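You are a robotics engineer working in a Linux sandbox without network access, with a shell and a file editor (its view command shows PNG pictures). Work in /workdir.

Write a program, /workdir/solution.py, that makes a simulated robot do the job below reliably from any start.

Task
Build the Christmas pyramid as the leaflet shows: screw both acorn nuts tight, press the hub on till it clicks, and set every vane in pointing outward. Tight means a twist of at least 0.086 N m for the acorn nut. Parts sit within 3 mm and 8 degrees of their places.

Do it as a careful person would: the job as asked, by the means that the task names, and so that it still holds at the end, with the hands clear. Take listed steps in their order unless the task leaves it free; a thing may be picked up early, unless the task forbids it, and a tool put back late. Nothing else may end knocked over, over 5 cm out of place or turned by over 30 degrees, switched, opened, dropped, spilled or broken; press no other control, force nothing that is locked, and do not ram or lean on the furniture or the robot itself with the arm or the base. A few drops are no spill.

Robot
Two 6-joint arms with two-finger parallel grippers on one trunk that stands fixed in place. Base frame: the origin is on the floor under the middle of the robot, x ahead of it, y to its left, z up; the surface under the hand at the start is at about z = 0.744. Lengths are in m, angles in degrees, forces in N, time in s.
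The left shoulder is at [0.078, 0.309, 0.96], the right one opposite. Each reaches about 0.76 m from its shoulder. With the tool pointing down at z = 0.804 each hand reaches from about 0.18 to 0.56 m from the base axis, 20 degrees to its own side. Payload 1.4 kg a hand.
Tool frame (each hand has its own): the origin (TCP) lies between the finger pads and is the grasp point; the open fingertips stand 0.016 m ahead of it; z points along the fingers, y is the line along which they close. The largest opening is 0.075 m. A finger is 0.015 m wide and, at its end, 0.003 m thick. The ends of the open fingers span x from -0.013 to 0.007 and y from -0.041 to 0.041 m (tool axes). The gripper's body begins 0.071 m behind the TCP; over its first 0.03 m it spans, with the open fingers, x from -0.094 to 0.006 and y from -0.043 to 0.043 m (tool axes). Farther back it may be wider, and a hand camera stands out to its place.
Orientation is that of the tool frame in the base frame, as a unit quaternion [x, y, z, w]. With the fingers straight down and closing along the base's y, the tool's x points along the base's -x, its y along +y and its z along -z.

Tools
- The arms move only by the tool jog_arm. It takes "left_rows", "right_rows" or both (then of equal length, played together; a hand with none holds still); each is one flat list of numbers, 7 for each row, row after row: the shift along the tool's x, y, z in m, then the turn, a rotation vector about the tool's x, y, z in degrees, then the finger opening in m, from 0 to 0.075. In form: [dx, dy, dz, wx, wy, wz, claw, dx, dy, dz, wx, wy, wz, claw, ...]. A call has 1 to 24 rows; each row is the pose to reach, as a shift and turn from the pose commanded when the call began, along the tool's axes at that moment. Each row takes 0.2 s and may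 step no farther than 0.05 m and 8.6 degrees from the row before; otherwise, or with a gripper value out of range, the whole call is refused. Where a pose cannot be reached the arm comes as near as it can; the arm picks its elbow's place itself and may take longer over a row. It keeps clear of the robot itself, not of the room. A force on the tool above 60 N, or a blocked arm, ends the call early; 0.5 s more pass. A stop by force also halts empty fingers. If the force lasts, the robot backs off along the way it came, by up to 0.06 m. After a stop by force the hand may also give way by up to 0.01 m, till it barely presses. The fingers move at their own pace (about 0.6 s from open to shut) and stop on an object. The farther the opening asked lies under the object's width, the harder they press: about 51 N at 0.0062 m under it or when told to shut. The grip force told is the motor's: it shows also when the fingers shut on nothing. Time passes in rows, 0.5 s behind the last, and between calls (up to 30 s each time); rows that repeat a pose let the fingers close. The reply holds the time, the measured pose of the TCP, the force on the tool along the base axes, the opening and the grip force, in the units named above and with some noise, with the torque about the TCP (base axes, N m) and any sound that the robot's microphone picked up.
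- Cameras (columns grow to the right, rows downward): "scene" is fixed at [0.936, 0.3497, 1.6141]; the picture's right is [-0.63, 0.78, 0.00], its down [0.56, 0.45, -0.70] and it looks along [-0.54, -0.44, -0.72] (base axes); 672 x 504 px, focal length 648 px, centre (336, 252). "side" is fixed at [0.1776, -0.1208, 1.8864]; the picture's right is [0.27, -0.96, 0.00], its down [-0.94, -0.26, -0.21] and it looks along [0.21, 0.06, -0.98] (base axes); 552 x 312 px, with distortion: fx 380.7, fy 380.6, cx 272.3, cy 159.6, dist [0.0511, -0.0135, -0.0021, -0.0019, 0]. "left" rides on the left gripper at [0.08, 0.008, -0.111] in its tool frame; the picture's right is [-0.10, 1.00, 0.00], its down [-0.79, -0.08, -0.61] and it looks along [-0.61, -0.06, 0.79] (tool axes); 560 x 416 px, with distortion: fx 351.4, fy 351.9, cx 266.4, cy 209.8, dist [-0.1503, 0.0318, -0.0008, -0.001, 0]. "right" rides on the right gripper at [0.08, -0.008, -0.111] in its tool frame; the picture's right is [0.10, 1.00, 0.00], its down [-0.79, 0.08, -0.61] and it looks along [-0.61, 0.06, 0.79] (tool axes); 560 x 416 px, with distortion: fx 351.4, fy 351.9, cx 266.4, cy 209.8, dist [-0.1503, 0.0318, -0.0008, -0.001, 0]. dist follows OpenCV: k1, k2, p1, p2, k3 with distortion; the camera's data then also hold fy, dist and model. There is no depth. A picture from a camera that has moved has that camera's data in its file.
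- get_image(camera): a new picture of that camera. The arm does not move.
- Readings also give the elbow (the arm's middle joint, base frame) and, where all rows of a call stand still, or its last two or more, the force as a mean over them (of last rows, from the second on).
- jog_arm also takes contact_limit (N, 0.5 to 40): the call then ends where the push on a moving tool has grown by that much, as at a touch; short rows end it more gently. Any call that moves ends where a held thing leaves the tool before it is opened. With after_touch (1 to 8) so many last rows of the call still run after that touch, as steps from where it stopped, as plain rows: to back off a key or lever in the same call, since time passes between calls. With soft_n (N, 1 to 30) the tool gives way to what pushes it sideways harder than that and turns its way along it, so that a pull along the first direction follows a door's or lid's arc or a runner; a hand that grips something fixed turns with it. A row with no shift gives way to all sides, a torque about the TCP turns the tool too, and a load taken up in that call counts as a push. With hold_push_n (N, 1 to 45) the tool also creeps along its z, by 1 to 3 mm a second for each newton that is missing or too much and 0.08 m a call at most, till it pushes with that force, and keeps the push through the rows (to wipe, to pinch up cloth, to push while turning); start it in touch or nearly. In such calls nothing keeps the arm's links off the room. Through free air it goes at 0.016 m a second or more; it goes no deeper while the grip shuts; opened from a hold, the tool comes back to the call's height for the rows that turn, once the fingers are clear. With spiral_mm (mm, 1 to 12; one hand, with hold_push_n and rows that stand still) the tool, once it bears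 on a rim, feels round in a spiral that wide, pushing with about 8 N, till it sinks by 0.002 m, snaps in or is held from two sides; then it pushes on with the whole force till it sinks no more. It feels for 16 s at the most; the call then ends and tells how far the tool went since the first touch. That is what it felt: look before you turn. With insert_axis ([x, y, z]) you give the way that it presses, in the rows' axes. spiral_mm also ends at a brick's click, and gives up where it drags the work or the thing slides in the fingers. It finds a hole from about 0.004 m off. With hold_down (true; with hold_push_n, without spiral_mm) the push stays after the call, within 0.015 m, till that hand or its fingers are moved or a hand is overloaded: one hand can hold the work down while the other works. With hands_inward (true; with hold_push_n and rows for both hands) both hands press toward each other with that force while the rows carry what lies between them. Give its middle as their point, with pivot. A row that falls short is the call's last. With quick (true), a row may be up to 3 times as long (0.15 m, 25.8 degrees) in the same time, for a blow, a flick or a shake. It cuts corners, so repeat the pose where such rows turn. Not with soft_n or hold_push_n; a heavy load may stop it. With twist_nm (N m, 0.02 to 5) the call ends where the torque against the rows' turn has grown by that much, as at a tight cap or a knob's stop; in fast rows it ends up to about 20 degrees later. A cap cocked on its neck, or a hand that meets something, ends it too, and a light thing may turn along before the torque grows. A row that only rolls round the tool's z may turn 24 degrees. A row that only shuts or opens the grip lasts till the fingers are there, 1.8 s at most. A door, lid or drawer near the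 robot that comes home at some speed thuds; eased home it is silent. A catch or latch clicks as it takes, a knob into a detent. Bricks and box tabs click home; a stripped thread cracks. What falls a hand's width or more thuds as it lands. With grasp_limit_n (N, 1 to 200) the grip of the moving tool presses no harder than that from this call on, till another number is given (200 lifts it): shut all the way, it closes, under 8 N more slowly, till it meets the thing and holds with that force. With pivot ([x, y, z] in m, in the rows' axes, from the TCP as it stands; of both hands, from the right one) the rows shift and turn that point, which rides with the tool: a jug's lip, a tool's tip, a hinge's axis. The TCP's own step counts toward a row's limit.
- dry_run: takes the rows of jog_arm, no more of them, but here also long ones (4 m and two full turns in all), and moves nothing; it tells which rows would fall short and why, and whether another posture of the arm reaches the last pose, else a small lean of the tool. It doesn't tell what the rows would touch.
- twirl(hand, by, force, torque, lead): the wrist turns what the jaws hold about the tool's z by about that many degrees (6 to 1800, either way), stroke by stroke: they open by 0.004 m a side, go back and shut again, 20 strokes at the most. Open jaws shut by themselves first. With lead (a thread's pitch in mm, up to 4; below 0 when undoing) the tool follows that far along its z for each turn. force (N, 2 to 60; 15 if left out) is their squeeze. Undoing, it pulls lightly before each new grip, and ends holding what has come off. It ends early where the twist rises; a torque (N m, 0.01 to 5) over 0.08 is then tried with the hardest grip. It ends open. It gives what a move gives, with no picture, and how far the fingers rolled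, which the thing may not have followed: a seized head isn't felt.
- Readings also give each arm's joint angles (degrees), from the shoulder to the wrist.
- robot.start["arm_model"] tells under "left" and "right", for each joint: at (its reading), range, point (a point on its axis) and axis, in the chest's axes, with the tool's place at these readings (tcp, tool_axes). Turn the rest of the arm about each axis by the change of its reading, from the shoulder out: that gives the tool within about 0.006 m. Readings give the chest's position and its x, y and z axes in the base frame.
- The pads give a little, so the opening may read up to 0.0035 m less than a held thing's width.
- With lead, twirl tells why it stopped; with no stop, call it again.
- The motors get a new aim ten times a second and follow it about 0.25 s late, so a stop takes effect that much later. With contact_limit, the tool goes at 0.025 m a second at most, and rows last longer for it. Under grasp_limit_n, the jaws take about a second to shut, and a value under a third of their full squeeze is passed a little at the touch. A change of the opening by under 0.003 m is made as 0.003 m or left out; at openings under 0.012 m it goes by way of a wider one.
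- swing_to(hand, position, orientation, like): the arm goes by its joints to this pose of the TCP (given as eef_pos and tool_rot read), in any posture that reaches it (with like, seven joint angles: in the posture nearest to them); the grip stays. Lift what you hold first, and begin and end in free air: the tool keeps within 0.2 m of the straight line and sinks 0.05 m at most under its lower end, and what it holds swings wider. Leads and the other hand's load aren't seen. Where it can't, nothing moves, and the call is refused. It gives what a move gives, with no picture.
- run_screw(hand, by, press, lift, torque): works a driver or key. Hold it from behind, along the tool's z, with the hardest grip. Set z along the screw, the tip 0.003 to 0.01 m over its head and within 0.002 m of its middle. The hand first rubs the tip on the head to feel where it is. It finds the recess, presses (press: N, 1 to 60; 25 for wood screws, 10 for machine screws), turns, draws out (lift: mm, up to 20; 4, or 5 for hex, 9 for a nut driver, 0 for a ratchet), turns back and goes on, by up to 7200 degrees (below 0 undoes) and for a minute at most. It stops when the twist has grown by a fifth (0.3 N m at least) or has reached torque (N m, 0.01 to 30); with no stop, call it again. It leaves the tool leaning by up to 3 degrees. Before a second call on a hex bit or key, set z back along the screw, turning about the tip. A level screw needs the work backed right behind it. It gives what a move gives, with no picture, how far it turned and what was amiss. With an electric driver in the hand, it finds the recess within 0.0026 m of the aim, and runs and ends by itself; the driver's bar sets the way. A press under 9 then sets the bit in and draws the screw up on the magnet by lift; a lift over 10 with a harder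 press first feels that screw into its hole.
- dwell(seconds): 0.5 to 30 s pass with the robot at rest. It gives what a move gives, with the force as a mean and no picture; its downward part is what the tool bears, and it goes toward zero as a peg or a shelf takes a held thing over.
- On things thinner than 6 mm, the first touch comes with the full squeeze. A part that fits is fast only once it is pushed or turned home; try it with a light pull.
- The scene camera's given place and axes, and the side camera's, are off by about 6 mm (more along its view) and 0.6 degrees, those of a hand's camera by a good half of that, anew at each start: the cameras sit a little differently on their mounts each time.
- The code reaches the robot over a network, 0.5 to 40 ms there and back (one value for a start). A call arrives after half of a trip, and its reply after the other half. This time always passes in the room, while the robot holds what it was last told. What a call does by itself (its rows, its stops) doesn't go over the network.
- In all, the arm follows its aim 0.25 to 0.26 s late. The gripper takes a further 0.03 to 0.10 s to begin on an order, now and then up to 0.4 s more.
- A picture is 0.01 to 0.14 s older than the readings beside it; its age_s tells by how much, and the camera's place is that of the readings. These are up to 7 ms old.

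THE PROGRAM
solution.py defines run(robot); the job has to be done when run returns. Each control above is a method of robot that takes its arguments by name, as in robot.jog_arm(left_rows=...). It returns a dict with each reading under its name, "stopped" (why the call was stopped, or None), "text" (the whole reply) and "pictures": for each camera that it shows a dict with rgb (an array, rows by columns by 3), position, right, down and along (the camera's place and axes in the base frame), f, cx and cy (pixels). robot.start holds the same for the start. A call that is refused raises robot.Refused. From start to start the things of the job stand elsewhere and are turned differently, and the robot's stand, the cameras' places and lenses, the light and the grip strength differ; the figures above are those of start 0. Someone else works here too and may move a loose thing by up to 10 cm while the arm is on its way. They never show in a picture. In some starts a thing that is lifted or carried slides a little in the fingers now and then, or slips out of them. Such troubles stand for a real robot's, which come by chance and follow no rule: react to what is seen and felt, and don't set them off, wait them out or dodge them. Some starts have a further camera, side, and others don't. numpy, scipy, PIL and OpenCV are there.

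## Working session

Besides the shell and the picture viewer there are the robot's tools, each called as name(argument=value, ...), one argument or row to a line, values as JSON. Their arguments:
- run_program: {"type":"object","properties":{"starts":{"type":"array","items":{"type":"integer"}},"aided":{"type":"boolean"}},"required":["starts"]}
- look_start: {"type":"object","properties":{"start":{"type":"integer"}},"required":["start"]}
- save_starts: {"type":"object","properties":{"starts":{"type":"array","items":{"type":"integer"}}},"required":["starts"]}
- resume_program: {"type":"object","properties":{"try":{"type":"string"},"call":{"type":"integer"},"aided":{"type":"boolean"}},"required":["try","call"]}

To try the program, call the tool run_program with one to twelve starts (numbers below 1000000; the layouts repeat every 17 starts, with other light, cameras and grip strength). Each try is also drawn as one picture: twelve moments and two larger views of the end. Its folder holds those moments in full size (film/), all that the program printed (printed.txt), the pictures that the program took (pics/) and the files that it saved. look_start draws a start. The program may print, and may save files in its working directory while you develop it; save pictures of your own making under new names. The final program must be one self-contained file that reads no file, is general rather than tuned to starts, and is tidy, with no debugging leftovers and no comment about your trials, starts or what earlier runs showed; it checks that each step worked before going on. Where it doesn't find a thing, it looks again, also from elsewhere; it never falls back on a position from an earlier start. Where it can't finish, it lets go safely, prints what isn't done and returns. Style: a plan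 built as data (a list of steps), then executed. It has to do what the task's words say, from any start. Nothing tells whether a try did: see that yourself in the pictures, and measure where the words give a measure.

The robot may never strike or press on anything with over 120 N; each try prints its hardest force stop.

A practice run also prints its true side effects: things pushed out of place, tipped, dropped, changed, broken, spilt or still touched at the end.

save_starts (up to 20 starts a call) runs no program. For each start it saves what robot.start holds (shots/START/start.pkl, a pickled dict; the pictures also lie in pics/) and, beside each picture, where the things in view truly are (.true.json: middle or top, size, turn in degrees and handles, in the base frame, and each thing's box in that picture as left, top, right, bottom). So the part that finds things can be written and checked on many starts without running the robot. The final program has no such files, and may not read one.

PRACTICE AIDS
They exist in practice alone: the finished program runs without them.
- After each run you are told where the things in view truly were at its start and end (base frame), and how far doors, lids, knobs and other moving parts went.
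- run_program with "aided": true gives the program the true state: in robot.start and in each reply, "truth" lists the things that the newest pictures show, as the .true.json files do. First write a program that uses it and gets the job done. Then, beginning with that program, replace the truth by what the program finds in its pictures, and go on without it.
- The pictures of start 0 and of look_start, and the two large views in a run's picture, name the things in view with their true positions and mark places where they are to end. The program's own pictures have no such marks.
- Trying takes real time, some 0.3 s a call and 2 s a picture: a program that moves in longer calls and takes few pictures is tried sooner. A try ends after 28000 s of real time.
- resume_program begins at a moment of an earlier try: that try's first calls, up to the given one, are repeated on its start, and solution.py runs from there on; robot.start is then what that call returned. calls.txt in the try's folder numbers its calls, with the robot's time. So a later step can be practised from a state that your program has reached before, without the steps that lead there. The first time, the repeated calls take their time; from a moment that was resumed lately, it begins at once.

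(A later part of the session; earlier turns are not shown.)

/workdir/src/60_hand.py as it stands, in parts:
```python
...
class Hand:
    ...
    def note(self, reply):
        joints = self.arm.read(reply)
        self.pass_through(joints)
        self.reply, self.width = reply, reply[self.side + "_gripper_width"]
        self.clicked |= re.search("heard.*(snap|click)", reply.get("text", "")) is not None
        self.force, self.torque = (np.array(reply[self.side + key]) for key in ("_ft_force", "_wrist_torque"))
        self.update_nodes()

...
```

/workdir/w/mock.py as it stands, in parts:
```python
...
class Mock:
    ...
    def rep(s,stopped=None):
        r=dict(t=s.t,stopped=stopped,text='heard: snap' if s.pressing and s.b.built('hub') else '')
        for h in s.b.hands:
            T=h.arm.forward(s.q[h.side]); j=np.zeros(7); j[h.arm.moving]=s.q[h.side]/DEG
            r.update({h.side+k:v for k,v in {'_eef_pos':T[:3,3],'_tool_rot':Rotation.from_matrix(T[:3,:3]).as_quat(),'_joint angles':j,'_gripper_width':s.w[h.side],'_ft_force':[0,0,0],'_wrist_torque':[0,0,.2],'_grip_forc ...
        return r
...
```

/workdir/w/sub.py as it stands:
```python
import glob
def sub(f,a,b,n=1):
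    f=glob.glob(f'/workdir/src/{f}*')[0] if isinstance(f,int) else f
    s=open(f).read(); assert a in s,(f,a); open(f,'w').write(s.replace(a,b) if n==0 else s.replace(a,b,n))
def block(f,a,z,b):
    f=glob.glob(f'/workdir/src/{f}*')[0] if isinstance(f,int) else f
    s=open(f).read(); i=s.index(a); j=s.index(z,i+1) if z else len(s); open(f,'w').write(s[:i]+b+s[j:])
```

```bash
cd /workdir/w && cat > e127.py <<'E'
from sub import *
sub(60,'''        self.clicked |= re''','''        self.empty = self.width < 1.5 * MM or reply[self.side + "_grip_force"] < 1
        self.clicked |= re''')
E
python e127.py; sed -i "s/'_grip_force':0/'_grip_force':5/" mock.py; cd ..; cat w/stub_full.py; cat src/65_bench.py; grep -n "def rides_on" -A8 src/*.py
```

```text
import sys; sys.path.insert(0,'/workdir/w')
import dbg
def run(robot): dbg.full(robot)


# ---------------------------------------------------------------------------
# The bench: what stands where, kept up to date from the hands' cameras.
# ---------------------------------------------------------------------------

class Bench:
    def __init__(self, robot):
        self.robot = robot
        self.hands = [Hand(robot, side) for side in HANDS]
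        self.hands[0].partner, self.hands[1].partner = self.hands[::-1]
        self.kit = Node(np.eye(4))
        self.tray = Node(np.eye(4), parent=self.kit, shape=tray_shape(), name="tray")
        self.base = Node(np.eye(4), parent=self.kit, shape=base_shape(), name="base")
        leaflet = Convex([(x, y, z) for y in (-230, 230) for x, z in ((215, -12), (330, 290), (400, -12))])
        self.leaflet = Node(np.eye(4), parent=self.kit, shape=Shape([leaflet]), name="leaflet")
        table = box((-235, 600), (-900, 700), (-100, -BOARD_THICKNESS))
        self.table = Node(np.eye(4), parent=self.kit, shape=Shape([table]), name="table")
        self.trunk = Node(at(12, 0, 4), shape=TRUNK_SHAPE, name="trunk")
        packed = [("beam", [BEAM_REST]), *HOLDERS.items()]
        self.parts = [Part(name, at(*place), self.kit) for name, places in packed for place in places]

    @property
    def things(self):
        return [self.tray, self.base, self.leaflet, self.trunk] + self.parts

    def loose(self, name):
        return [part for part in self.parts if part.name == name and part.seat is None]

    def built(self, name):
        return [self.base] if name == "base" else [part for part in self.parts if part.name == name and part.seat]

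    def missing(self, name):
        return KINDS[name].count - sum(part.name == name for part in self.parts)

    def floor(self, points):
        """The height of the table, the board or the base under points."""
        x, y, _ = np.moveaxis(apply(inverse(self.kit.pose), points), -1, 0) / MM
        on_board = (x > BOARD_X[0]) & (x < BOARD_X[1]) & (y > BOARD_Y[0]) & (y < BOARD_Y[1])
        on_base = norm((points - self.base.position)[..., :2]) < BASE_RADIUS * MM
        return self.kit.position[2] + np.where(on_base, PLATE_TOP, np.where(on_board, 0, -BOARD_THICKNESS)) * MM

    def downhill(self, point, radius):
        """The way down a step of the floor that lies within radius of the point, if there is one."""
        ways = spin(np.arange(36) * np.pi / 18)[:, :3, 0]
        slope = self.floor(point + radius * ways) @ ways
        return -unit(slope) if norm(slope) > MM else None

    def landed(self, shape, where):
        """The pose, raised or lowered till the shape touches the floor."""
        corners = apply(where, np.vstack([shape.corners * [share, share, 1] for share in (1, 0.6, 0.2)]))
        return shift(np.max(self.floor(corners) - corners[:, 2]) * Z) @ where

    def robot_nodes(self, looking=None):
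        """What of the robot may stand in a camera's way."""
        return [node for hand in self.hands for node in hand.nodes(hand.joints)
                if hand is not looking or node.shape is not BOOM_SHAPE]

    def jolt(self):
        """The base stands loose on the board, and any touch may have shifted it."""
        self.base.cov = spread((2.5, 2.5, 0), (0, 0, 1.5))

    def look(self, hand):
        """Takes a picture with a hand, and finds in it where the hand and the base are."""
        view = View(self.robot.get_image(camera=hand.side)["pictures"][hand.side], None)
        hand.forget()
        if hand.finger_looks < 3 and hand.held is None:
            self.find_fingers(hand, view)
        view.hand, view.camera, view.blockers = hand, hand.camera, self.robot_nodes(hand)
        located = self.locate(hand, view)
        view.camera, view.blockers = Node(hand.camera.pose), self.robot_nodes(hand)
        for part in self.parts if located else ():
            if part.sure and not part.seat and norm(part.middle - view.camera.position) < 0.35:
                part.sure = self.still_there(part, [view], 0.42)
        return view

    def looks(self, hands):
        """A view from each of these hands, all in keeping with the base as the last one finds it."""
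        views = []
        for hand in hands:
            views.append(self.look(hand))
            views[-1].camera.fix_to(self.base)
        return views

    def locate(self, hand, view):
        """Fits a hand's camera and the base to what stands fast on the board. Tells whether that worked.

        Where the base does not match, it may have slid, or the hand may be farther off than was thought.
        """
        marks = [self.tray, self.base] + [p for p in self.parts if p.sure and p.parent in (self.kit, self.base)]
        before, hand_cov, base_cov, fits = hand.camera.pose, hand.cov, self.base.cov, []
        for slide, doubt in ((0.3, 0), (10, 0), (0.3, 6)):
            hand.cov, self.base.cov = hand_cov.copy(), base_cov + spread((slide, slide, 0), (0, 0, slide / 2))
            slope = hand.loosen(spread(doubt, doubt / 10))
            fit = Fit([view], marks, [hand.camera, self.base], self.things)
            if fits or np.sqrt(np.trace(hand.camera.cov[3:, 3:])) * view.focal[0] > 8:
                fit.search(400, 16)
            fit.search(60, 5).refine()
            support, count = fit.support(self.base)
            fits.append((fit.evidence / (1 + 0.1 * len(fits)) - 5 * len(fits), fit, fit.state, hand.cov))
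            fit.undo()
            if len(fits) == 1 and (support > 0.55 or count < 60):
                break
        _, fit, state, hand.cov = max(fits, key=lambda entry: entry[0])
        self.base.cov = base_cov
        if fit.quality < 0.42 or fit.count < 25:
            return False
        fit.place(state)
        hand.learn(slope, difference(hand.camera.pose, before), fit.covariance(hand.camera))
        self.base.cov = fit.covariance(self.base)
        return True

    @staticmethod
    def find_fingers(hand, view):
        """The fingers in the picture tell how the camera sits on the hand."""
        view.camera = Node(hand.eye, hand.cov[hand.MOUNT, hand.MOUNT])
        fingers = [Node(shift(side * hand.width / 2 * Y), shape=FINGER_SHAPES[side]) for side in (-1, 1)]
        fit = Fit([view], fingers, [view.camera], fingers).search(60, 8).refine()
        if fit.quality > 0.55:
            hand.learn(np.eye(36)[hand.MOUNT], difference(view.camera.pose, hand.eye), fit.covariance(view.camera))
            hand.finger_looks += 1

    def measure(self, part, views, cov, tries=40):
        """Fits a part that may have moved by cov (in its parent's axes)."""
        part.cov = cov
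        return Fit(views, [part], [part], self.things).search(tries, 6).refine()

    def still_there(self, part, views, least):
        """Whether the views leave a part where it is thought to be, as they do if they show little of it."""
        before, cov = part.local, part.cov
        fit = self.measure(part, views, spread(2, 2), tries=16)
        hidden = fit.count < max(20, 0.2 * sum(outline.whole for outline in fit.outlines))
        there = hidden or (fit.quality > least and (part.seat is None or part.sits_in(part.seat)))
        part.local, part.cov = before, cov
        return there

    def follow(self, part, views):
        """Fits a built part anew, with what stands in it, and with the hand that took the last view.

        The carousel and the hub may have spun, and up by the hub a hand sees little else to tell its place by.
        """
        if part not in self.parts or not views:
            return
        hand, found = views[-1].hand, []
        riders = [other for other in self.parts if other.parent is part and other.name not in ROTOR]
        span = 0 if part.name not in ROTOR else 360 if riders else 360 / part.kind.folds
        free, views[-1].camera = [hand.camera, part] + riders, hand.camera
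        slope = hand.loosen(spread(2.5, 0.3) if part.name == "hub" else 0)
        for each in free[1:]:
            each.build_in(each.seat)
        unspun, home = Fit(views, [], free, []), part.local
        for angle in sorted(wrapped(np.radians(np.arange(0, max(span, 1), 15)), max(span, 1) * DEG), key=abs):
            unspun.undo()
            part.local = home @ spin(angle)
            if found and hand.held and any(norm(rider.position - hand.held.position) < 9 * MM for rider in riders):
                continue
            fit = Fit(views, free[1:], free, self.things).search(30, 8).refine()
            found.append((fit.evidence - min(abs(angle) / DEG / 3, 20), fit))
            supports = [support for support, count in map(fit.support, riders) if count > 20]
            if supports and min(supports) > 0.48 and fit.quality > 0.58:
                break
        _, fit = max(found, key=lambda entry: entry[0])
        unspun.undo()
        if fit.evidence > 3:
            fit.place(fit.state)
            hand.learn(slope, difference(hand.camera.pose, fit.priors[0]), fit.covariance(hand.camera))
        views[-1].camera = Node(hand.camera.pose)
src/40_vision.py:31:    def rides_on(self, other):
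src/40_vision.py-32-        return self is other or (self.parent is not None and self.parent.rides_on(other))
src/40_vision.py-33-
src/40_vision.py-34-    def fix_to(self, parent):
src/40_vision.py-35-        self.local = self.pose if parent is None else inverse(parent.pose) @ self.pose
src/40_vision.py-36-        self.parent = parent
src/40_vision.py-37-
src/40_vision.py-38-
src/40_vision.py-39-class View:
```

```bash
cd /workdir && cat src/70_plan.py
```

```text
# ---------------------------------------------------------------------------
# Planning: clear postures, and clear ways between them.
# ---------------------------------------------------------------------------

LEANS = np.unique(np.outer((-1, 1), np.r_[0:43:7, 46:63:4, 68:181:8]))


@functools.lru_cache(maxsize=None)
def holds_on(kind):
    """Tool poses in a part's frame by grip, yaw and lean, and their costs: infinite where the hand fouls the part."""
    turns = spin(np.radians(kind.yaws))[:, None] @ pose(rot(np.outer(-LEANS * DEG, Y)) @ DOWN)
    tools, costs = [], []
    for grip in kind.grips:
        tools.append(at(*grip.point) @ tilted((grip.roll, 0)) @ turns @ shift(-PAD))
        balls, clear = gripper_balls(grip.width * MM), True
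        for solid in kind.shape.solids:
            gripped = solid.distance(np.array([grip.point]) * MM)[0] < 0
            narrow = not grip.roll and np.ptp(solid.corners[:, 1]) < grip.width * MM
            chosen = balls[:len(PALM_BALLS)] if gripped or narrow else balls
            centres = apply(tools[-1], chosen[:, :3])
            gaps = solid.distance(centres.reshape(-1, 3)).reshape(centres.shape[:-1]) - chosen[:, 3]
            clear &= gaps.min(axis=-1) > 1.5 * MM
        costs.append(np.where(clear, grip.cost, np.inf))
    return np.array(tools), np.array(costs)


class Planner:
    MARGIN = 14 * MM

    def __init__(self, bench):
        self.bench = bench
        self.leeway = 0.0  # how much of the padding round the hands may be used up

    def gaps_to(self, nodes, centres, radii):
        """How far balls are from these nodes, up to the margin."""
        points, radii = centres.reshape(-1, 3), np.broadcast_to(radii, centres.shape[:-1]).ravel()
        gaps = np.full(len(points), self.MARGIN)
        low, high = points.T - (radii + self.MARGIN), points.T + (radii + self.MARGIN)
        low, high = np.ascontiguousarray(low), np.ascontiguousarray(high)
        least, most = low.min(axis=1), high.max(axis=1)
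        for node in nodes:
            where = node.pose
            corners = apply(where, node.shape.corners)
            start, end = corners.min(axis=0), corners.max(axis=0)
            if np.any(start > most) or np.any(end < least):
                continue
            near = np.flatnonzero(np.all((low < end[:, None]) & (high > start[:, None]), axis=0))
            for chosen in (near[radii[near] < 8 * MM], near[radii[near] >= 8 * MM]):
                if len(chosen):
                    farthest = self.MARGIN + radii[chosen].max()
                    distance = node.shape.distance(apply(inverse(where), points[chosen]), farthest)
                    gaps[chosen] = np.minimum(gaps[chosen], distance - radii[chosen])
        return gaps.reshape(centres.shape[:-1])

    def gaps(self, hand, joints, width, other_arm, skip=None, load=None):
        """Centres of the hand's balls in a stack of postures, and their gaps."""
        bench = self.bench
        centres, radii, own = hand.balls(joints, width)
        if load is not None:
            centres = np.concatenate([centres, apply(hand.tool_at(joints) @ load.local, load.dots)], axis=1)
            radii = np.r_[radii, np.full(len(load.dots), 1.5 * MM)]
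        things = [node for node in bench.things + [bench.table] if not (node.rides_on(hand.tool) or node is skip)]
        gaps = self.gaps_to(things, centres, radii)
        some = (radii > 12 * MM) | (np.arange(len(radii)) % 6 == 0)
        gaps[:, some] = np.minimum(gaps[:, some], self.gaps_to(other_arm, centres[:, some], 1.5 * radii[some] + 0.03))
        gaps[:, :own.shape[1]] = np.minimum(gaps[:, :own.shape[1]], own)
        # The robot keeps off its shelf by its own readings, wherever the hand truly is.
        read = apply(hand.arm.forward(joints) @ inverse(hand.tool_at(joints)), centres[:, some])
        shelf = Node(at(2, 0, 0), shape=TRUNK_SHAPE)
        gaps[:, some] = np.minimum(gaps[:, some], self.gaps_to([shelf], read, radii[some]))
        return centres, gaps

    def costs(self, hand, tools, width, skip=None, least=0.0, other_arm=None):
        """How awkward tool poses are: near the arm's limits or near things. Infinite where they are not to be had."""
        costs, other_arm = np.full(len(tools), np.inf), other_arm or hand.partner.parked_nodes
        near = np.flatnonzero(hand.solve(tools, rounds=0)[1] > -8 * DEG) if len(tools) else ()
        for first in range(0, len(near), 200):
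            joints, room = hand.solve(tools[near[first:first + 200]], rounds=4)
            reached = (room > 2.5 * DEG) & (joints[:, 2] < 160 * DEG)
            if reached.any():
                joints, room = joints[reached], room[reached]
                gaps = self.gaps(hand, joints, width, other_arm, skip)[1]
                tight, bulky = gaps.min(axis=1), gaps[:, :len(PALM_BALLS)].min(axis=1)
                cost = (2 * np.exp(-room / (6 * DEG)) + np.exp((joints[:, 2] / DEG - 150) / 10)
                        + 1.5 * np.exp(np.minimum((least - tight) / (2 * MM), 2))
                        + 2 * np.exp(-np.maximum(bulky, 0) / (5 * MM)))
                costs[near[first:first + 200][reached]] = np.where(tight >= least - self.leeway, cost, np.inf)
        return costs

    def hold_costs(self, hand, part, wheres, rise, wanted=True):
        """Costs by pose, grip, yaw and lean of coming in to the part, gripping it and lifting it by rise."""
        local, costs = holds_on(part.kind)
        tools = np.array(wheres)[:, None, None, None] @ local
        slant = np.abs(tools[..., 2, 1])
        costs = costs + 0.8 * angle_between(tools[..., :3, 2], -Z) ** 2 + 8 * slant ** 2
        costs[~((tools[..., 2, 2] < 0.1) & (slant < part.kind.slant) & wanted)] = np.inf
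        for k, grip in enumerate(part.kind.grips):
            for up, back, width in ((0, 0, grip.opening), (rise, 0, grip.width), (0, grip.back, grip.opening),
                                    (0, grip.back / 2, grip.opening), (0, 0, grip.width)):
                alive = costs[:, k] < np.inf
                stage = shift(up * Z) @ tools[:, k][alive] @ at(0, 0, -back)
                costs[:, k][alive] += self.costs(hand, stage, width * MM, part) / 2
        return costs

    def stations(self, hand, joints):
        """Postures above the given one, some drawn in toward the arm's foot or pushed away from it."""
        tool = hand.tool_at(joints)
        inward = unit((hand.arm.foot - tool[:3, 3]) * [1, 1, 0])
        offsets = [up * Z + back * inward
                   for up in (0.0, 0.025, 0.06, 0.11, 0.17, 0.25) for back in (-0.05, 0, 0.05, 0.13)]
        found, room = hand.solve(shift(np.array(offsets)) @ tool)
        return found[room > 3 * DEG]

    def route(self, hand, goal):
        """Corners of a short way in joint space that keeps the margin, save near its two ends."""
        ends, other = np.array([hand.joints, goal]), hand.partner
        width, other_arm = max(hand.width, hand.opening), other.nodes(other.joints)
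        end_centres, end_gaps = self.gaps(hand, ends, width, other_arm, load=hand.held)

        def spare(postures):
            centres, gaps = self.gaps(hand, postures, width, other_arm, load=hand.held)
            ways = [norm(centres - end) for end in end_centres]
            needs = [gap.min() / 2 + gap / 2 - 2 * MM + 0.12 * way for gap, way in zip(end_gaps, ways)]
            lows = [end[:, 2].min() - 8 * MM + 0.5 * way for end, way in zip(end_centres, ways)]
            over = centres[..., 2] - np.minimum(np.minimum(*lows), self.bench.kit.position[2] + 60 * MM)
            return np.minimum(gaps - np.minimum(np.minimum(*needs), self.MARGIN - MM), over).min(axis=1)

        def snag(a, b):
            postures = np.linspace(a, b, int(norm((b - a) * hand.LEVERS) / 0.009) + 4)
            for sample in (postures[2::5], postures):
                spares = spare(sample)
                if spares.min() < 0:
                    return sample[np.argmin(spares)]
            return None

        if snag(*ends) is None:
            return ends
        nodes = np.vstack([self.stations(hand, joints) for joints in (ends[0], ends[1], ends.mean(axis=0))])
        for _ in range(3):
            nodes = np.vstack([ends, nodes[spare(nodes) >= 0]]) if len(nodes) else ends
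            way = self.shortest(nodes * hand.LEVERS, lambda a, b: snag(nodes[a], nodes[b]), hand.LEVERS)
            if way:
                return nodes[way]
            scatter = nodes[RANDOM.integers(len(nodes), size=150)] + RANDOM.normal(size=(150, 6)) * 0.05 / hand.LEVERS
            nodes = np.vstack([nodes[2:], np.clip(scatter, *(hand.arm.limits + [8 * DEG, -16 * DEG]).T)])
        return None

    @staticmethod
    def shortest(points, snag, scale):
        """The shortest way from point 0 to point 1. Legs are checked only once a way would use them."""
        legs = points - points[:, None]
        squares = norm(legs) ** 2 + 1e-9
        lengths, checked = norm(legs) + 0.03, set()
        for _ in range(90):
            distances, before = dijkstra(lengths, indices=0, return_predecessors=True)
            if distances[1] == np.inf:
                break
            way = [1]
            while way[0] != 0:
                way.insert(0, before[way[0]])
            for a, b in set(zip(way, way[1:])) - checked:
                found = snag(a, b)
                if found is not None:
                    offsets = found * scale - points[:, None]
                    share = np.clip(np.sum(offsets * legs, axis=2) / squares, 0, 1)
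                    lengths += 0.1 * np.exp(-(norm(offsets - share[..., None] * legs) / 0.04) ** 2)
                    lengths[a, b] = lengths[b, a] = np.inf
                    break
                checked.add((a, b))
            else:
                return way
        return None

    def travel(self, hand, tool):
        """Takes the hand through free air to a pose."""
        goal, room = hand.solve(tool)
        if room < DEG:
            raise Trouble(f"out of reach for the {hand.side} hand")
        hand.anchor()
        corners, path = self.route(hand, goal), []
        if corners is None:
            hand.glide(shift(0.05 * Z) @ hand.pose, step=8 * MM)
            corners = self.route(hand, goal)
        if corners is None:
            raise Trouble(f"no clear way for the {hand.side} hand")
        for a, b in zip(corners, corners[1:]):
            count = int(max(norm((b - a) * hand.LEVERS) / 0.024, norm(b - a) / (5 * DEG))) + 2
            path += [a + (b - a) * np.sin(np.pi / 2 * (k + 1) / count) ** 2 for k in range(count)]
        if not hand.follow(path + [goal], free=True) and norm((goal - hand.joints) * hand.LEVERS) > 0.02:
            raise Trouble(f"the {hand.side} hand was stopped on its way")

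    @staticmethod
    def eyes(hand, target, distance):
        """Camera poses round a target, and for each its share of the distance, its steepness and its swing."""
        options = np.array(list(itertools.product((1, 1.25, 1.6), range(15, 91, 10), range(-100, 101, 20))), float)
        pitch, yaw = options[:, 1] * DEG, heading(target - hand.arm.foot) + options[:, 2] * DEG
        along = np.c_[np.cos(pitch) * np.cos(yaw), np.cos(pitch) * np.sin(yaw), -np.sin(pitch)]
        right = np.c_[-np.sin(yaw), np.cos(yaw), 0 * yaw]
        axes = np.stack([right, np.cross(along, right), along], axis=-1)
        return pose(axes @ rot(-8 * DEG * X), target - along * distance * options[:, :1]), options.T

    def handiest(self, hand, eyes, misses, other_arm=None):
        """The tool pose for the best of these camera poses, and its cost."""
        tools = eyes @ inverse(hand.eye)
        misses = misses + 10 * (norm(tools[:, :3, 3] - hand.arm.foot) < 0.16)
        for chosen in np.array_split(np.argsort(misses), 5):
            costs = misses[chosen] + self.costs(hand, tools[chosen], OPEN, None, self.MARGIN - MM, other_arm)
            if costs.min() < np.inf:
                return tools[chosen[np.argmin(costs)]], costs.min()
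        return None, np.inf

    def viewpoint(self, hand, target, distance, steep, swing):
        """Where a hand sees the target, about this steeply and this far round from its arm's side."""
        eyes, (shares, steeps, swings) = self.eyes(hand, target, distance)
        misses = 4 * (shares - 1) + ((steeps - steep) / 20) ** 2 + ((swings - swing) / 30) ** 2
        return self.handiest(hand, eyes, misses)

    def vantage(self, worker, tools):
        """Where the other hand sees a held part across the worker's own line of sight, clear of these tool poses."""
        helper, part = worker.partner, worker.held
        target = (part.position + part.middle) / 2 - 10 * MM * Z
        eyes, (shares, steeps, _) = self.eyes(helper, target, 0.24 + 0.5 * part.shape.radius)
        places = eyes[:, :3, 3]
        probes = apply(part.pose, np.vstack([part.dots[::len(part.dots) // 6 + 1], np.outer((0, -5, -10), Z) * MM]))
        blockers = worker.nodes(worker.joints) + [thing for thing in self.bench.things if thing is not part]
        hidden = np.zeros((len(probes), len(places)), bool)
        for node, (k, probe) in itertools.product(blockers, enumerate(probes)):
            hidden[k] |= node.shape.blocks(*(apply(inverse(node.pose), p) for p in (probe, places)), 0)
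        along = unit(target - places) @ unit(target - worker.camera.position)
        misses = 3 * (shares - 1) + ((steeps - 28) / 20) ** 2 + 6 * along ** 4 + 6 * hidden.mean(axis=0)
        other_arm = [node for joints in (worker.joints, *worker.solve(tools)[0]) for node in worker.nodes(joints)]
        return self.handiest(helper, eyes, misses, other_arm)[0]

    def park(self, hand):
        if norm(difference(hand.pose, hand.berth) * np.repeat([1, 0.1], 3)) > 0.04:
            self.travel(hand, hand.berth)

    def go(self, hand, tool):
        """Gets the other arm out of the way, if need be by making room for it, then travels."""
        try:
            self.park(hand.partner)
        except Trouble:
            self.park(hand)
            self.park(hand.partner)
        self.travel(hand, tool)
```

```bash
cd /workdir && cat w/s.sh; X='look|follow' W=150 bash w/s.sh 045 111 850 1010 | head -120
```

```text
#!/bin/bash
# s.sh RUN START from to : compact log by call number
awk -v a=$3 -v b=$4 '/^==/{split($0,x,"call "); n=x[2]+0} /^  (look|grip|watch|poised|lowered|twist|screw_tight|!!|set_in|carry_out) [0-9]/{n=$2+0} n>=a&&n<=b' runs/$1_start$2/log.txt | awk '/^  sight/{if(p){print;p=0}else p=1;next}{print}' | grep -v "${X:-zzzz}" | sed -E 's/ g [0-9].*//; s/ +/ /g; s/\[ /[/g; s/ \]/]/g; s/(-?0)\.([] ])/0\2/g; s/ wall.*//' | cut -c1-${W:-100}
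 look 850 r q 0.76 [0.8 1.2 2.5 0.3 -0.5 0] base [-0.5 -0.1 0] 
 follow hub [0 -0.3 -0.2 0.4 -0.1 0.2] [0.2 0.8 146.5]
 sight vane q 0.74 157 [-0.1 -1.2 -0.1 1.9 -1.1 -2.4] 0.80/101 0.62/56
 sits [0.6 -0.6 0.2 -1.1 -1.3 0.3]
 look 853 l q 0.78 [0.1 -0.1 0 0 0 0] base [0.6 0.1 0] 
 look 854 r q 0.77 [-0.4 0.1 0.1 0.1 0.2 -0.3] base [-0.2 0 -0.1] 
 follow hub [0 0.2 0.5 -0.4 0.1 0.3] [0.2 1. 147.]
 still_there vane q 0.74 302 [0.1 -0.4 0.2 -0.2 0.1 0] 0.71/118 0.71/184
== set in vane attempt 0 call 854 t 1798
 choose take vane L pose 0 grip 0 yaw 0 lean -180 cost inf
 choose turn_rotor vane R pose 0 grip 1 yaw 0 lean 35 cost 1.2
 look 858 r q 0.78 [-0.8 -0.5 1.1 0.2 -0.2 -0.2] base [-0.2 0.2 -0.1] 
 follow hub [-0.2 -0.9 -1.1 -0.1 0.1 0.1] [0.1 0.1 145.9]
 grip 861 [1.5 0.3 -0.2 0.2 -0.3 -0.2] w 6.8
 look 865 r q 0.73 [-1.2 -0.1 2.6 0.1 -0.3 0] base [-1.2 0.6 0.3] 
 follow hub [0 0 0 0.1 0.1 0.6] [0 0.1 145.9]
 choose take vane R pose 0 grip 1 yaw 0 lean 28 cost 2.9
 look 868 r q 0.80 [-2.4 -0.1 0.8 0 0 -0.1] base [2. 0 0.1] 
 pick vane q 0.86 173 [-0.4 0.1 0 0.1 -0.2 0.2]
 grip 871 [1.6 -1. 2.3 0 -0.5 0] w 6.1
 watch 876 2 angle 73 dist 327
 look 877 l q 0.78 [0.6 0.4 0.3 -0.1 -0.1 0.1] base [-0.3 -0.2 -0.1] 
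 look 878 r q 0.77 [0.9 0.2 -0.5 -0.2 0.5 0.2] base [-0.2 -0.1 0.1] 
 follow hub [-0.5 0.8 1.3 -0.2 0.2 -1.1] [-0.5 0.9 147.1]
 sight vane q 0.76 201 [-0.2 -0.2 -1.1 0.4 0.6 -0.5] 0.76/116 0.73/85
 poised 882 [0.1 -0.6 0.5 -0.1 -0.1 0]
 lowered 886 True [-1.6 -0.6 -2.5 0 0.2 0] w 6.1
 look 887 l q 0.78 [0 0 0 0 0 0] base [0.1 0 -0.2] 
 look 888 r q 0.76 [1.3 1. 2.4 0.5 -0.5 -0.1] base [-0.5 -0.3 0] 
 follow hub [-0.2 0.2 -0.1 -0.1 -0.2 0.9] [-0.7 1.1 147.]
 sight vane q 0.74 158 [0.1 -1.1 -0.2 2.1 -0.9 -1.7] 0.80/100 0.63/58
 sits [0.7 -0.5 -0.1 -0.9 -1.9 -0.9]
 look 891 l q 0.78 [0 0 -0.1 0 0 0] base [0.5 0.2 -0.1] 
 look 892 r q 0.78 [0.5 -0.6 0.2 0.1 0 -0.3] base [-0.4 0.1 0] 
 follow hub [0.2 -0.3 0.3 0.2 0.1 -0.6] [-0.5 0.9 147.3]
 still_there vane q 0.75 306 [0.3 -0.1 0 -0.1 0 0] 0.74/122 0.72/184
== set in vane attempt 0 call 892 t 1870
 choose take vane L pose 0 grip 0 yaw 0 lean -180 cost inf
 choose turn_rotor vane R pose 0 grip 1 yaw 180 lean 21 cost 1.0
 look 896 r q 0.78 [-2.2 -0.1 -0.2 0.1 0 -0.3] base [0.2 0.1 0] 
 follow hub [0.2 -0.7 -1.4 -0.2 -0.9 0.6] [-0.3 0.1 145.9]
 grip 899 [-0.2 -0.6 -3.5 0 0.1 0.2] w 6.5
 look 903 r q 0.76 [1.2 -0.3 3.3 0 -0.2 0.3] base [-0.4 -0.2 0.1] 
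 follow hub [0.5 -0.1 0.1 0.2 0.7 0.9] [0.2 0 145.9]
 choose take vane R pose 0 grip 1 yaw 0 lean 28 cost 2.9
 look 905 r q 0.84 [-3.1 1.2 0.1 -0.1 0.3 -0.2] base [0.6 0.1 -0.1] 
 pick vane q 0.87 138 [-0.4 -0.1 0.1 0 0 0.2]
 grip 908 [0.1 -0.2 0.3 0 -0.2 0] w 6.1
 watch 913 2 angle 74 dist 327
 look 914 l q 0.78 [0.7 0.7 0.1 0 0 0.1] base [-0.2 -0.3 0] 
 look 915 r q 0.72 [-0.2 -1.3 -0.9 -0.2 0.6 0.1] base [-0.1 0.1 0] 
 follow hub [-1.9 0 1.4 1.2 -0.9 -2.9] [-1.7 0.1 147.3]
 sight vane q 0.78 194 [0 -0.2 0 1. -0.6 -0.2] 0.77/112 0.73/82
set in vane: the vane cannot be set down as it is held
 put_down [5. -260 10] [0 0 1.]
 watch 919 1 angle 61 dist 149
 look 920 r q 0.83 [-1.9 0.4 3. 0.3 -0.3 0.1] base [0.3 0.2 -0.1] 
 sight vane q 0.75 81 [0.5 0.4 -0.9 -1.8 1.1 0.8]
 poised 922 [0.5 0.1 -1.1 -0.2 -0.1 0]
 lowered 928 True [-0.7 0.2 0.1 0 0.2 0.1] w 6.1
 look 929 r q 0.80 [0 -0.2 0.6 -0.1 0 0] base [0.9 0.8 -0.4] 
 sight vane q 0.76 62 [1.4 0.1 -1. -0.4 -0.1 0.4]
 sits [-2.4 0.3 1. 0.5 0 -0.1]
== set in vane attempt 1 call 931 t 1966
 choose take vane R pose 0 grip 1 yaw 0 lean 42 cost 3.6
 look 933 r q 0.79 [0.1 -0.1 -1.7 0 0.1 0] base [0.4 0.4 -0.2] 
 pick vane q 0.82 181 [-0.3 -0.3 -0.1 -0.1 -0.5 -0.1]
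 grip 936 [0.4 -0.6 1.2 0 -0.3 -0.1] w 6.1
 watch 941 2 angle 76 dist 327
 look 942 l q 0.77 [-0.4 -0.3 -0.1 0 0.1 -0.2] base [-0.9 -0.9 0.6] 
 look 943 r q 0.69 [1.9 1.5 2.3 0.1 -0.1 0] base [-0.5 -0.4 0.1] 
 follow hub [0.7 0.2 0.1 -1.7 0.7 2.] [-1. 0.3 147.4]
 sight vane q 0.77 223 [0.2 0.1 -0.6 -1.2 0.2 0.4] 0.72/103 0.78/120
 poised 947 [0.2 -0.1 -1.4 -0.1 0 -0.1]
 lowered 951 True [3.7 1. 0.6 0.3 -1. 0.1] w 6.1
 look 952 l q 0.78 [-0.2 -0.2 0 0 0 0] base [0.6 0.3 -0.1] 
 look 953 r q 0.72 [-1.9 1.1 -0.5 0.2 -0.1 -0.1] base [0.4 -0.3 0.1] 
 follow hub [-0.4 -1.2 0.1 0 -0.3 1.4] [-1.4 -0.9 147.5]
 sight vane q 0.84 167 [-0.6 0.9 0.9 -0.8 -0.2 1.2] 0.84/95 0.82/72
 sits [0.7 1.1 -0.4 1. -0.8 -1.4]
 look 956 l q 0.78 [0.1 -0.1 0 0 0 0] base [-0.7 0.1 0] 
 look 957 r q 0.74 [-0.8 0.4 -0.4 0.2 0.1 -0.2] base [0.6 -0.1 0] 
 follow hub [0.4 1.1 0.2 0.9 0.4 -0.7] [-1. 0.2 147.8]
 still_there vane q 0.76 293 [-0.2 -0.2 0.2 0.2 0 0] 0.76/114 0.73/179
== set in vane attempt 0 call 957 t 2015
 choose take vane L pose 0 grip 0 yaw 0 lean -180 cost inf
 choose turn_rotor vane R pose 0 grip 1 yaw 0 lean 42 cost 1.5
 look 961 r q 0.69 [0.8 0.9 2.4 -0.1 0 0.1] base [-0.6 -0.2 -0.2] 
 follow hub [0.9 -0.1 -1.8 -1.2 -0.2 -0.5] [-0.1 0.1 145.9]
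 grip 964 [0.5 0.2 0.4 0 -0.2 0.1] w 6.1
 look 969 r q 0.71 [-0.7 -1.3 2. -0.3 0.2 0] base [-0.7 -0.3 0.3] 
 follow hub [0.1 0 0 0.2 0.1 1.4] [0 0.1 145.9]
 choose take vane R pose 0 grip 1 yaw 0 lean 28 cost 2.9
 look 972 r q 0.87 [-1.7 0.6 1.3 0.2 -0.3 -0.4] base [0 0 0] 
 pick vane q 0.88 173 [-0.4 0 0 0 -0.1 0.2]
 grip 975 [1.3 -0.8 0.9 0 -0.4 -0.2] w 6.1
 watch 980 2 angle 73 dist 327
 look 981 l q 0.81 [-1.2 -0.4 -0.2 0.1 0 0.1] base [0.7 -0.1 -0.3] 
 look 982 r q 0.77 [0.9 0.3 1.2 -0.3 0.2 0.4] base [-0.4 -0.2 -0.2] 
 follow hub [-0.1 -1. 1.7 -0.2 -0.5 -0.5] [-0.1 -0.9 147.6]
 sight vane q 0.75 192 [0 0.2 0.7 -1.4 0 0.1] 0.76/107 0.72/85
 poised 984 [0.2 -0.3 -0.4 0.1 0 -0.1]
 lowered 988 True [-0.4 0.1 -3.6 0 0.1 -0.1] w 6.1
 look 989 l q 0.81 [-0.1 0.2 0.1 0 0 0] base [0.6 0.1 0] 
 look 990 r q 0.73 [0.7 0.7 4.2 0.2 -0.7 0] base [-0.7 0.1 0.1] 
 follow hub [0.5 -0.7 0.3 0.4 -0.7 -0.5] [0.4 -1.6 147.9]
 sight vane q 0.74 114 [0.5 0.4 -1. -1.2 -0.3 -0.3] 0.72/77 0.75/37
 sits [0.6 0.5 -1.2 0.1 0 0.3]
 look 993 l q 0.81 [0 0.1 0.1 0 0 0] base [0.7 -0.2 -0.1] 
 look 994 r q 0.77 [-0.4 -0.2 0.4 0 0 0.2] base [-0.6 0.5 -0.1] 
 follow hub [-0.1 0.8 0 1. 0.4 -59.7] [0.2 -0.8 147.9]
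 still_there vane q 0.80 307 [0 -0.2 -0.2 -0.2 0.3 0] 0.62/83 0.83/224
== check pyramid attempt 0 call 994 t 2100
 look 997 l q 0.80 [-1.1 -0.1 -0.6 0 0.4 -0.1] base [0.3 -0.1 0.3] 
 look 1001 r q 0.80 [-5.2 1.8 0.2 0.3 0.1 0.2] base [0.3 -0.2 0.1] 
 follow carousel [0.2 0.4 0 0.1 0.2 3.6] [0.2 0.3 21.1]
 follow hub [0.2 0.9 -0.1 0 0.6 -3.1] [0.4 0.1 147.8]
 still_there vane q 0.72 172 [1.3 0.3 3. -4.6 0.1 0.1] 0.68/93 0.74/79
 still_there vane q 0.75 191 [0.1 0.1 1.1 0.4 0.7 0.1] 0.65/72 0.73/119
 still_there vane q 0.80 233 [-0.1 -0.1 0.2 -0.2 0.1 -0.1] 0.79/128 0.77/105
```

```bash
cd /workdir && cat src/80_find.py; grep -n "def swung" -A5 src/10_math.py
```

```text
# ---------------------------------------------------------------------------
# Finding the kit and its loose parts.
# ---------------------------------------------------------------------------

def grid(xs, ys, step, z=0.0):
    return np.stack(np.meshgrid(np.arange(*xs, step), np.arange(*ys, step), z, indexing="ij"), axis=-1)[:, :, 0]


def all_ways(step):
    """Turns that point the z axis every way, about a step apart."""
    return [spin(yaw) @ pose(rot(tilt * Y)) for tilt in np.arange(0, np.pi + step / 2, step)
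            for yaw in np.linspace(0, 2 * np.pi, int(2 * np.pi * abs(np.sin(tilt)) / step) + 1, endpoint=False)]


def peaks(values, window, count):
    """Indices of the highest local maxima of a map."""
    values = values.astype(np.float32)
    found = np.argwhere((values >= cv2.dilate(values, np.ones((window, window), np.uint8))) & (values > 0))
    return tuple(found[np.argsort(-values[tuple(found.T)])[:count]].T)


# Where to look: x and y on the board (mm), distance (m), steepness and swing (degrees).
FIRST_LOOKS = {"right": [(-30, -120, 0.36, 60, 0), (0, 0, 0.3, 50, 20)], "left": [(0, 90, 0.38, 60, 0)]}
SWEEPS = [[(-80, 190, 0.32, 75, -20), (20, 300, 0.32, 65, -30), (-70, 370, 0.32, 75, 20), (40, 380, 0.32, 60, 10)],
          [(60, 470, 0.32, 60, -20), (-120, 470, 0.32, 70, -20), (-170, 290, 0.32, 80, 0), (-150, 110, 0.32, 70, 20),
           (90, 190, 0.34, 60, 20)],
          [(-120, -30, 0.32, 70, -20), (80, -80, 0.34, 60, -20), (-70, -200, 0.32, 70, 20), (60, -300, 0.32, 60, 0),
           (-90, -380, 0.32, 70, -20)]]


class Finder:
    CERTAIN, LIKELY, POSSIBLE = 0.63, 0.54, 0.42
    CELL = 0.09

    def __init__(self, bench, planner):
        self.bench, self.planner = bench, planner

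    # The kit, from the fixed cameras.

    def kit_guesses(self, view, things):
        """Looks for the base's round rim, then turns the rest of the kit about it."""
        places = grid((0.2, 0.8), (-0.4, 0.4), 8 * MM, TABLE_HEIGHT + BOARD_THICKNESS * MM)
        rim, tangents = Rim((0, 0, BASE_TOP), BASE_RADIUS).edges(Z, 16 * MM)
        places = places[peaks(view.matches(places[:, :, None] + rim, tangents, 2.5).mean(axis=-1), 7, 8)]
        guesses = []
        for place in places:
            self.bench.kit.local = shift(place)
            outlines = [Outline(view, thing, things, 8) for thing in things]
            points = np.vstack([apply(o.thing.local, o.points) for o in outlines])
            tangents = np.vstack([o.tangents for o in outlines])
            turns = spin(np.radians(np.arange(-30, 31, 1.5)))
            poses = shift(place + grid((-0.008, 0.01), (-0.008, 0.01), 0.008).reshape(-1, 1, 3)) @ turns
            scores = view.matches(apply(poses, points), apply(turns, tangents), 2.0).sum(axis=-1) / (len(points) + 30)
            guesses.append((scores.max() - np.median(scores), poses.reshape(-1, 4, 4)[np.argmax(scores)]))
        return [guess for _, guess in sorted(guesses, key=lambda entry: -entry[0])[:2]]

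    def fit_kit(self, pictures):
        """Fits the kit to the fixed cameras' pictures. Tells whether it is there."""
        bench = self.bench
        views = [View(picture, Node(camera_pose(picture), spread(7, 0.5)), bench.robot_nodes() + [bench.trunk])
                 for picture in pictures]
        things, found = [bench.tray, bench.base] + bench.parts, []
        bench.kit.cov = spread((15, 15, 9), (0, 0, 1.5))
        for guess in [guess for view in views for guess in self.kit_guesses(view, things)]:
            bench.kit.local = guess
            fit = Fit(views, things, [bench.kit] + [view.camera for view in views], things)
            fit.search(200, 8).search(20, 3).refine()
            found.append((fit.quality, bench.kit.local))
            fit.undo()
            if fit.quality > 0.6:
                break
        quality, bench.kit.local = max(found, key=lambda entry: entry[0], default=(0, np.eye(4)))
        return quality > 0.5

    def find_kit(self):
        robot = self.bench.robot
        names = [name for name in robot.start["pictures"] if name not in HANDS]
        if not self.fit_kit([robot.start["pictures"][name] for name in names]):
            self.bench.kit.local = shift(-Z)
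            for hand in self.bench.hands:
                hand.glide(shift(0.05 * Z) @ hand.pose, step=12 * MM)
                self.planner.park(hand)
            if not self.fit_kit([robot.get_image(camera=name)["pictures"][name] for name in names]):
                raise Trouble("the kit is nowhere to be seen")

    # Loose parts, in views that are at hand.

    def bare(self, view):
        """Which pixels show the table, the board or the base, away from all that is known to be there."""
        bench = self.bench
        coarse = grid((4, view.size[0] + 4), (4, view.size[1] + 4), 8)[..., :2]
        rays, height = view.rays(coarse), view.camera.position[2] - bench.kit.position[2] - MM
        ends = view.camera.position + rays * height / np.maximum(-rays[:, 2:], 0.25)
        known = view.blockers + [thing for thing in bench.things if thing is not bench.base]
        bare = (view.visible(ends, known) & (rays[:, 2] < -0.35)).reshape(coarse.shape[:2])
        bare = np.kron(bare.T, np.ones((8, 8), np.uint8))[:view.size[1], :view.size[0]]
        rims = view.pixels(apply(bench.base.pose, Outline(view, bench.base, []).points))[0].astype(int)
        bare[rims[:, 1], rims[:, 0]] = 0
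        return cv2.erode(bare, np.ones((13, 13), np.uint8))

    def seeds(self, patch, views, bares):
        """Places where the views agree on a patch of this paint and size."""
        bench, step = self.bench, 4 * MM
        places = apply(bench.kit.pose, grid((-0.25, 0.18), (-0.56, 0.6), step))
        places[..., 2] = bench.floor(places) + 13 * MM
        total, count = np.zeros(places.shape[:2]), np.zeros(places.shape[:2])
        for view, bare in zip(views, bares):
            pixels, seen = view.pixels(places)
            columns, rows = pixels[seen].astype(int).T
            if patch.paint:
                signs = view.painted(patch.paint) * bare
            else:
                signs = view.ringed(bare, patch.radius * MM, places[..., 2].mean())
            total[seen] += signs[rows, columns]
            count[seen] += 0.3 + 0.7 * bare[rows, columns]
        total, count = (cv2.GaussianBlur(a, (0, 0), 0.25 * patch.radius * MM / step) for a in (total, count))
        return places[peaks(total / (count + 0.7) - 0.03, 7, 14)]

    def lies(self, part, seed, views):
        """The likeliest ways for a part to rest with its patch near the seed: standing, lying and leaning."""
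        kind, bench = part.kind, self.bench
        own = spin(np.radians(np.arange(0, 360 / kind.folds, 12) if kind.folds else [0]))
        yaws = spin(np.radians(np.arange(0, 360, 30 if part.shape.radius < 0.05 else 12)))
        lying = [yaw @ tilted(rest) for rest in kind.rests if rest != UPSIDE_DOWN for yaw in yaws]
        groups = [(own, 1), (lying, 2)] + [([tilted(UPSIDE_DOWN)], 1)] * (UPSIDE_DOWN in kind.rests)
        downhill = bench.downhill(seed, kind.patch.radius * MM + 4 * MM)
        if downhill is not None:
            leaning = [pose(rot(np.cross(Z, downhill) * tilt * DEG)) @ turn for tilt in (15, 25, 35) for turn in own]
            groups.append((leaning, 1))
        reach = max(8, 0.3 * kind.patch.radius) * MM
        shifts, likeliest = grid((-reach, reach + MM), (-reach, reach + MM), 2.6 * MM).reshape(-1, 1, 3), []
        for turns, count in groups:
            found = []
            for turn in turns:
                where, scores = bench.landed(part.shape, shift(seed) @ turn @ inverse(at(*kind.patch.point))), 0
                for view in views:
                    eye = apply(inverse(where), view.camera.position)
                    points, tangents = part.shape.edges(eye, part.shape.radius / 9)
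                    scores += view.matches(apply(where, points) + shifts, apply(turn, tangents), 2.0).mean(axis=1)
                found.append((scores.max(), shift(shifts[np.argmax(scores), 0]) @ where))
            likeliest += [where for _, where in sorted(found, key=lambda entry: -entry[0])[:count]]
        return likeliest

    def tumbles(self, part, centre, views, novelties):
        """Poses of a part, turned any way at all and with its middle in a cell round a point, and their scores."""
        shape, steps, shifts, found = part.shape, np.arange(-self.CELL / 2, self.CELL / 2, 3.5 * MM), [], []
        places = np.stack(np.meshgrid(steps, steps, steps), axis=-1).reshape(-1, 3)
        for view in views:
            moves = 3 * np.round((view.pixels(centre + places)[0] - view.pixels(centre)[0]) / 3).astype(int)
            shifts.append(np.unique(moves @ [1, view.size[0]], return_inverse=True))
        rolls = np.eye(4)
        if part.kind.turns == 1:
            longest = np.eye(3)[np.argmax(np.ptp(shape.corners, axis=0))]
            rolls = spin(np.radians(np.arange(0, 360, 30))) @ pose(tilt_onto(longest, Z))
        for turn in (np.array(all_ways(12 * DEG))[:, None] @ rolls).reshape(-1, 4, 4):
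            where, scores = shift(centre) @ turn @ shift(-shape.centre), 0
            for view, novelty, (offsets, index) in zip(views, novelties, shifts):
                eye = apply(inverse(where), view.camera.position)
                points, tangents = shape.edges(eye, shape.radius / 7)
                pixels, _, bins = view.strokes(apply(where, points), apply(turn, tangents))
                cells = bins * view.size.prod() + np.round(pixels).astype(int) @ [1, view.size[0]]
                lengths = np.sqrt(np.maximum(1 - (tangents @ unit(eye)) ** 2, 0))
                scores = scores + (lengths @ (novelty.take(cells[:, None] + offsets, mode="clip") - 0.35))[index]
            bottoms = places[:, 2] + apply(where, shape.corners)[:, 2].min()
            scores[bottoms < self.bench.kit.position[2] - 18 * MM] = -np.inf
            found.append((scores.max(), shift(places[np.argmax(scores)]) @ where))
        return found

    def rummage(self, part, views):
        """A part that fell may lean on anything. Moves it to where it best explains the edges left over."""
        bench, middle, found = self.bench, part.middle, [(0, part.pose)]
        novelties, around = [view.novelty(bench.things, 3) for view in views], bench.things + [bench.table]
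        heights = np.arange(bench.floor(middle) - 10 * MM, middle[2], self.CELL) + self.CELL / 2
        corners = itertools.product((-self.CELL / 2, self.CELL / 2), repeat=2)
        cells = [np.r_[middle[:2] + corner, height] for corner in corners for height in heights]
        tumbles = [entry for cell in cells for entry in self.tumbles(part, cell, views, novelties)]
        for _, part.local in sorted(tumbles, key=lambda entry: -entry[0])[:60]:
            carried = lever(part.position - part.middle)
            fit = bench.measure(part, views, carried @ spread(4, 8) @ carried.T, tries=16)
            if abs(self.planner.gaps_to(around, apply(part.pose, part.dots), 0.0).min()) < 6 * MM:
                found.append((fit.evidence, part.local))
        _, part.local = max(found, key=lambda entry: entry[0])

    def examine(self, name, seed, views, guesses=()):
        """The part of this kind that best explains the edges round a seed, and how well it does."""
        bench, part = self.bench, Part(name, shift(seed))
        probes = seed + grid((-0.012, 0.013), (-0.012, 0.013), 0.012).reshape(-1, 3)
        worth = [view.visible(probes, view.blockers + bench.things).mean() / norm(view.camera.position - seed)
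                 for view in views]
        views = [views[k] for k in np.argsort(worth)[::-1][:3] if worth[k] > 0]
        if not views:
            return 0.0, part

        def fitted(where, cov, bonus):
            part.local = where
            fit = bench.measure(part, views, cov, tries=16)
            merit = fit.quality * fit.count / (fit.count + 10) + bonus
            return fit.evidence + (bonus - part.kind.grain) * fit.count, merit, part.local, 3 * fit.covariance(part)

        found = [fitted(at(0, 0, 0.7) @ where, spread((4, 4, 0.4), (0.4, 0.4, 5)), 0.01) if where[2, 2] > 0.995
                 else fitted(where, spread((4, 4, 2), (5, 5, 12)), -0.01) for where in self.lies(part, seed, views)]
        found += [fitted(where, spread(3, 3), -0.04) for where in guesses]
        _, merit, where, _ = max(found, key=lambda entry: entry[0])
        if merit > 0.3:
            centre = np.array(part.kind.patch.point) * MM
            for turn in all_ways(30 * DEG) if part.kind.nests else [pose(where[:3, :3])]:
                tumbled, carried = shift(apply(where, centre)) @ turn @ shift(-centre), lever(-apply(turn, centre))
                found.append(fitted(tumbled, carried @ spread(3, 11) @ carried.T, -0.06))
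        _, merit, where, cov = max(found, key=lambda entry: entry[0])
        if part.kind.turns > 1 and merit > self.POSSIBLE:
            rolled = where @ spin(np.linspace(0, 2 * np.pi / part.kind.turns, 30, endpoint=False))
            where = max((fitted(each, spread(1, 0.5), 0) for each in rolled), key=lambda entry: entry[0])[2]
        part.local, part.cov = where, cov
        if part.kind.two_sided and part.tilt > 90 * DEG:
            part.local = part.local @ shift(2 * part.shape.centre) @ tilted(UPSIDE_DOWN)
        if not part.kind.folds:
            part.local = part.local @ spin(heading(part.local[2, :3]))
        inside = self.planner.gaps_to(bench.parts + [bench.leaflet], apply(part.pose, part.dots), 0.0) < -MM
        return merit * (inside.mean() < 0.15), part

    def spot(self, views):
        """Adds the missing parts that these views show, and looks closer at what may be one."""
        bench, doubtful, bares = self.bench, [], [self.bare(view) for view in views]
        for name, kind in KINDS.items():
            for seed in self.seeds(kind.patch, views, bares) if bench.missing(name) else ():
                if bench.missing(name):
                    merit, part = self.examine(name, seed, views)
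                    if merit > self.CERTAIN:
                        part.sure = part.tilt < 2 * DEG and name != "nut"
                        bench.parts.append(part)
                    elif merit > self.POSSIBLE:
                        doubtful.append((merit, part))
        for _, part in sorted(doubtful, key=lambda entry: -entry[0]):
            if bench.missing(part.name) and all(norm(part.middle - other.middle) > 18 * MM for other in bench.parts):
                bench.parts.append(part)
                self.inspect(part)

    # Going to look.

    def view_of(self, target, distance, steep, swing, hands=None):
        """A view of the target from the hand that gets the best one, as a list."""
        options = [(hand, *self.planner.viewpoint(hand, target, distance, steep, swing))
                   for hand in hands or self.bench.hands]
        hand, tool, cost = min(options, key=lambda option: option[2] + 20 * norm(target - option[0].arm.foot))
        if cost == np.inf:
            return []
        hand.opening = OPEN
        with contextlib.suppress(Trouble):
            self.planner.go(hand, tool)
        return [self.bench.look(hand)]

    def sweep(self, stops, hands=None):
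        return [view for x, y, *how in stops
                for view in self.view_of(apply(self.bench.kit.pose, [x * MM, y * MM, 0]), *how, hands)]

    def inspect(self, part):
        """Looks at a loose part from two sides, and strikes it off if it is not there. Gives the views."""
        bench, known, drops = self.bench, part, np.arange(0, 0.4, 2 * MM)
        bench.parts.remove(part)
        dots = apply(part.pose, part.dots) - drops[:, None, None] * Z
        drop = drops[np.argmax(self.planner.gaps_to(bench.things + [bench.table], dots, 0.0).min(axis=1) < 5 * MM)]
        part = Part(part.name, shift(-drop * Z) @ part.pose)
        bench.parts.append(part)
        views = [view for how in ((45, -40), (62, 40))
                 for view in self.view_of(part.patch, 0.21 + 1.2 * part.shape.radius, *how)]
        bench.parts.remove(part)
        merit, found = self.examine(part.name, part.patch, views, [part.pose])
        if views and merit < self.CERTAIN + 0.05:
            self.rummage(part, views)
            better, tumbled = self.examine(part.name, part.patch, views, [part.pose])
            if better > max(merit, self.LIKELY) + 0.06:
                merit, found = better, tumbled
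        if merit > self.LIKELY:
            unmoved = norm(found.middle - known.middle) < 6 * MM and angle_between(found.axis, known.axis) < 15 * DEG
            found.sure, found.tried = True, known.tried * unmoved
            bench.parts.append(found)
        return views

    def search(self, views, near=None):
        """Looks for all missing parts: in these views, then over more and more of the table, from near a point on."""
        sweeps = SWEEPS
        if near is not None:
            near = apply(inverse(self.bench.kit.pose), near)[:2] / MM
            sweeps = sorted(SWEEPS, key=lambda stops: norm(np.array(stops)[:, :2] - near).min())
        for stops in [[]] + sweeps:
            if any(self.bench.missing(name) for name in KINDS):
                views = views[-2:] + self.sweep(stops)
                self.spot(views)

    def find_shelf(self):
        """The robot's shelf may all but overhang the kit, so it pays to know its edge, and keep just off it."""
        bench, guess = self.bench, self.bench.trunk.local
        edge = np.array([0.19, bench.kit.position[1], 0.79])
        views = [view for hand, swing in zip(bench.hands, (10, 40))
                 for view in self.view_of(edge, 0.26, 55, swing, [hand])]
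        bench.trunk.local = np.eye(4)
        fit = bench.measure(bench.trunk, views, spread((10, 0, 5), (0, 0, 0.7)), tries=300)
        margin = at(np.interp(fit.quality, (0.45, 0.7), (10, 4)), 0, 4)
        bench.trunk.local = margin @ bench.trunk.local if fit.quality > 0.45 and fit.count > 30 else guess

    def survey(self):
        """Finds the kit, lets each hand learn where it is from it, and finds the loose parts."""
        left, right = self.bench.hands
        self.find_kit()
        self.sweep(FIRST_LOOKS["right"], [right])
        self.spot(self.sweep(FIRST_LOOKS["left"] + SWEEPS[0], [left]))
        self.find_shelf()
        self.search([])
75:def swung(m, centre, angle):
76-    """m turned about the upright line through centre."""
77-    return shift(centre) @ spin(angle) @ shift(-centre) @ m
78-
79-
80-def tilted(tilts):
```

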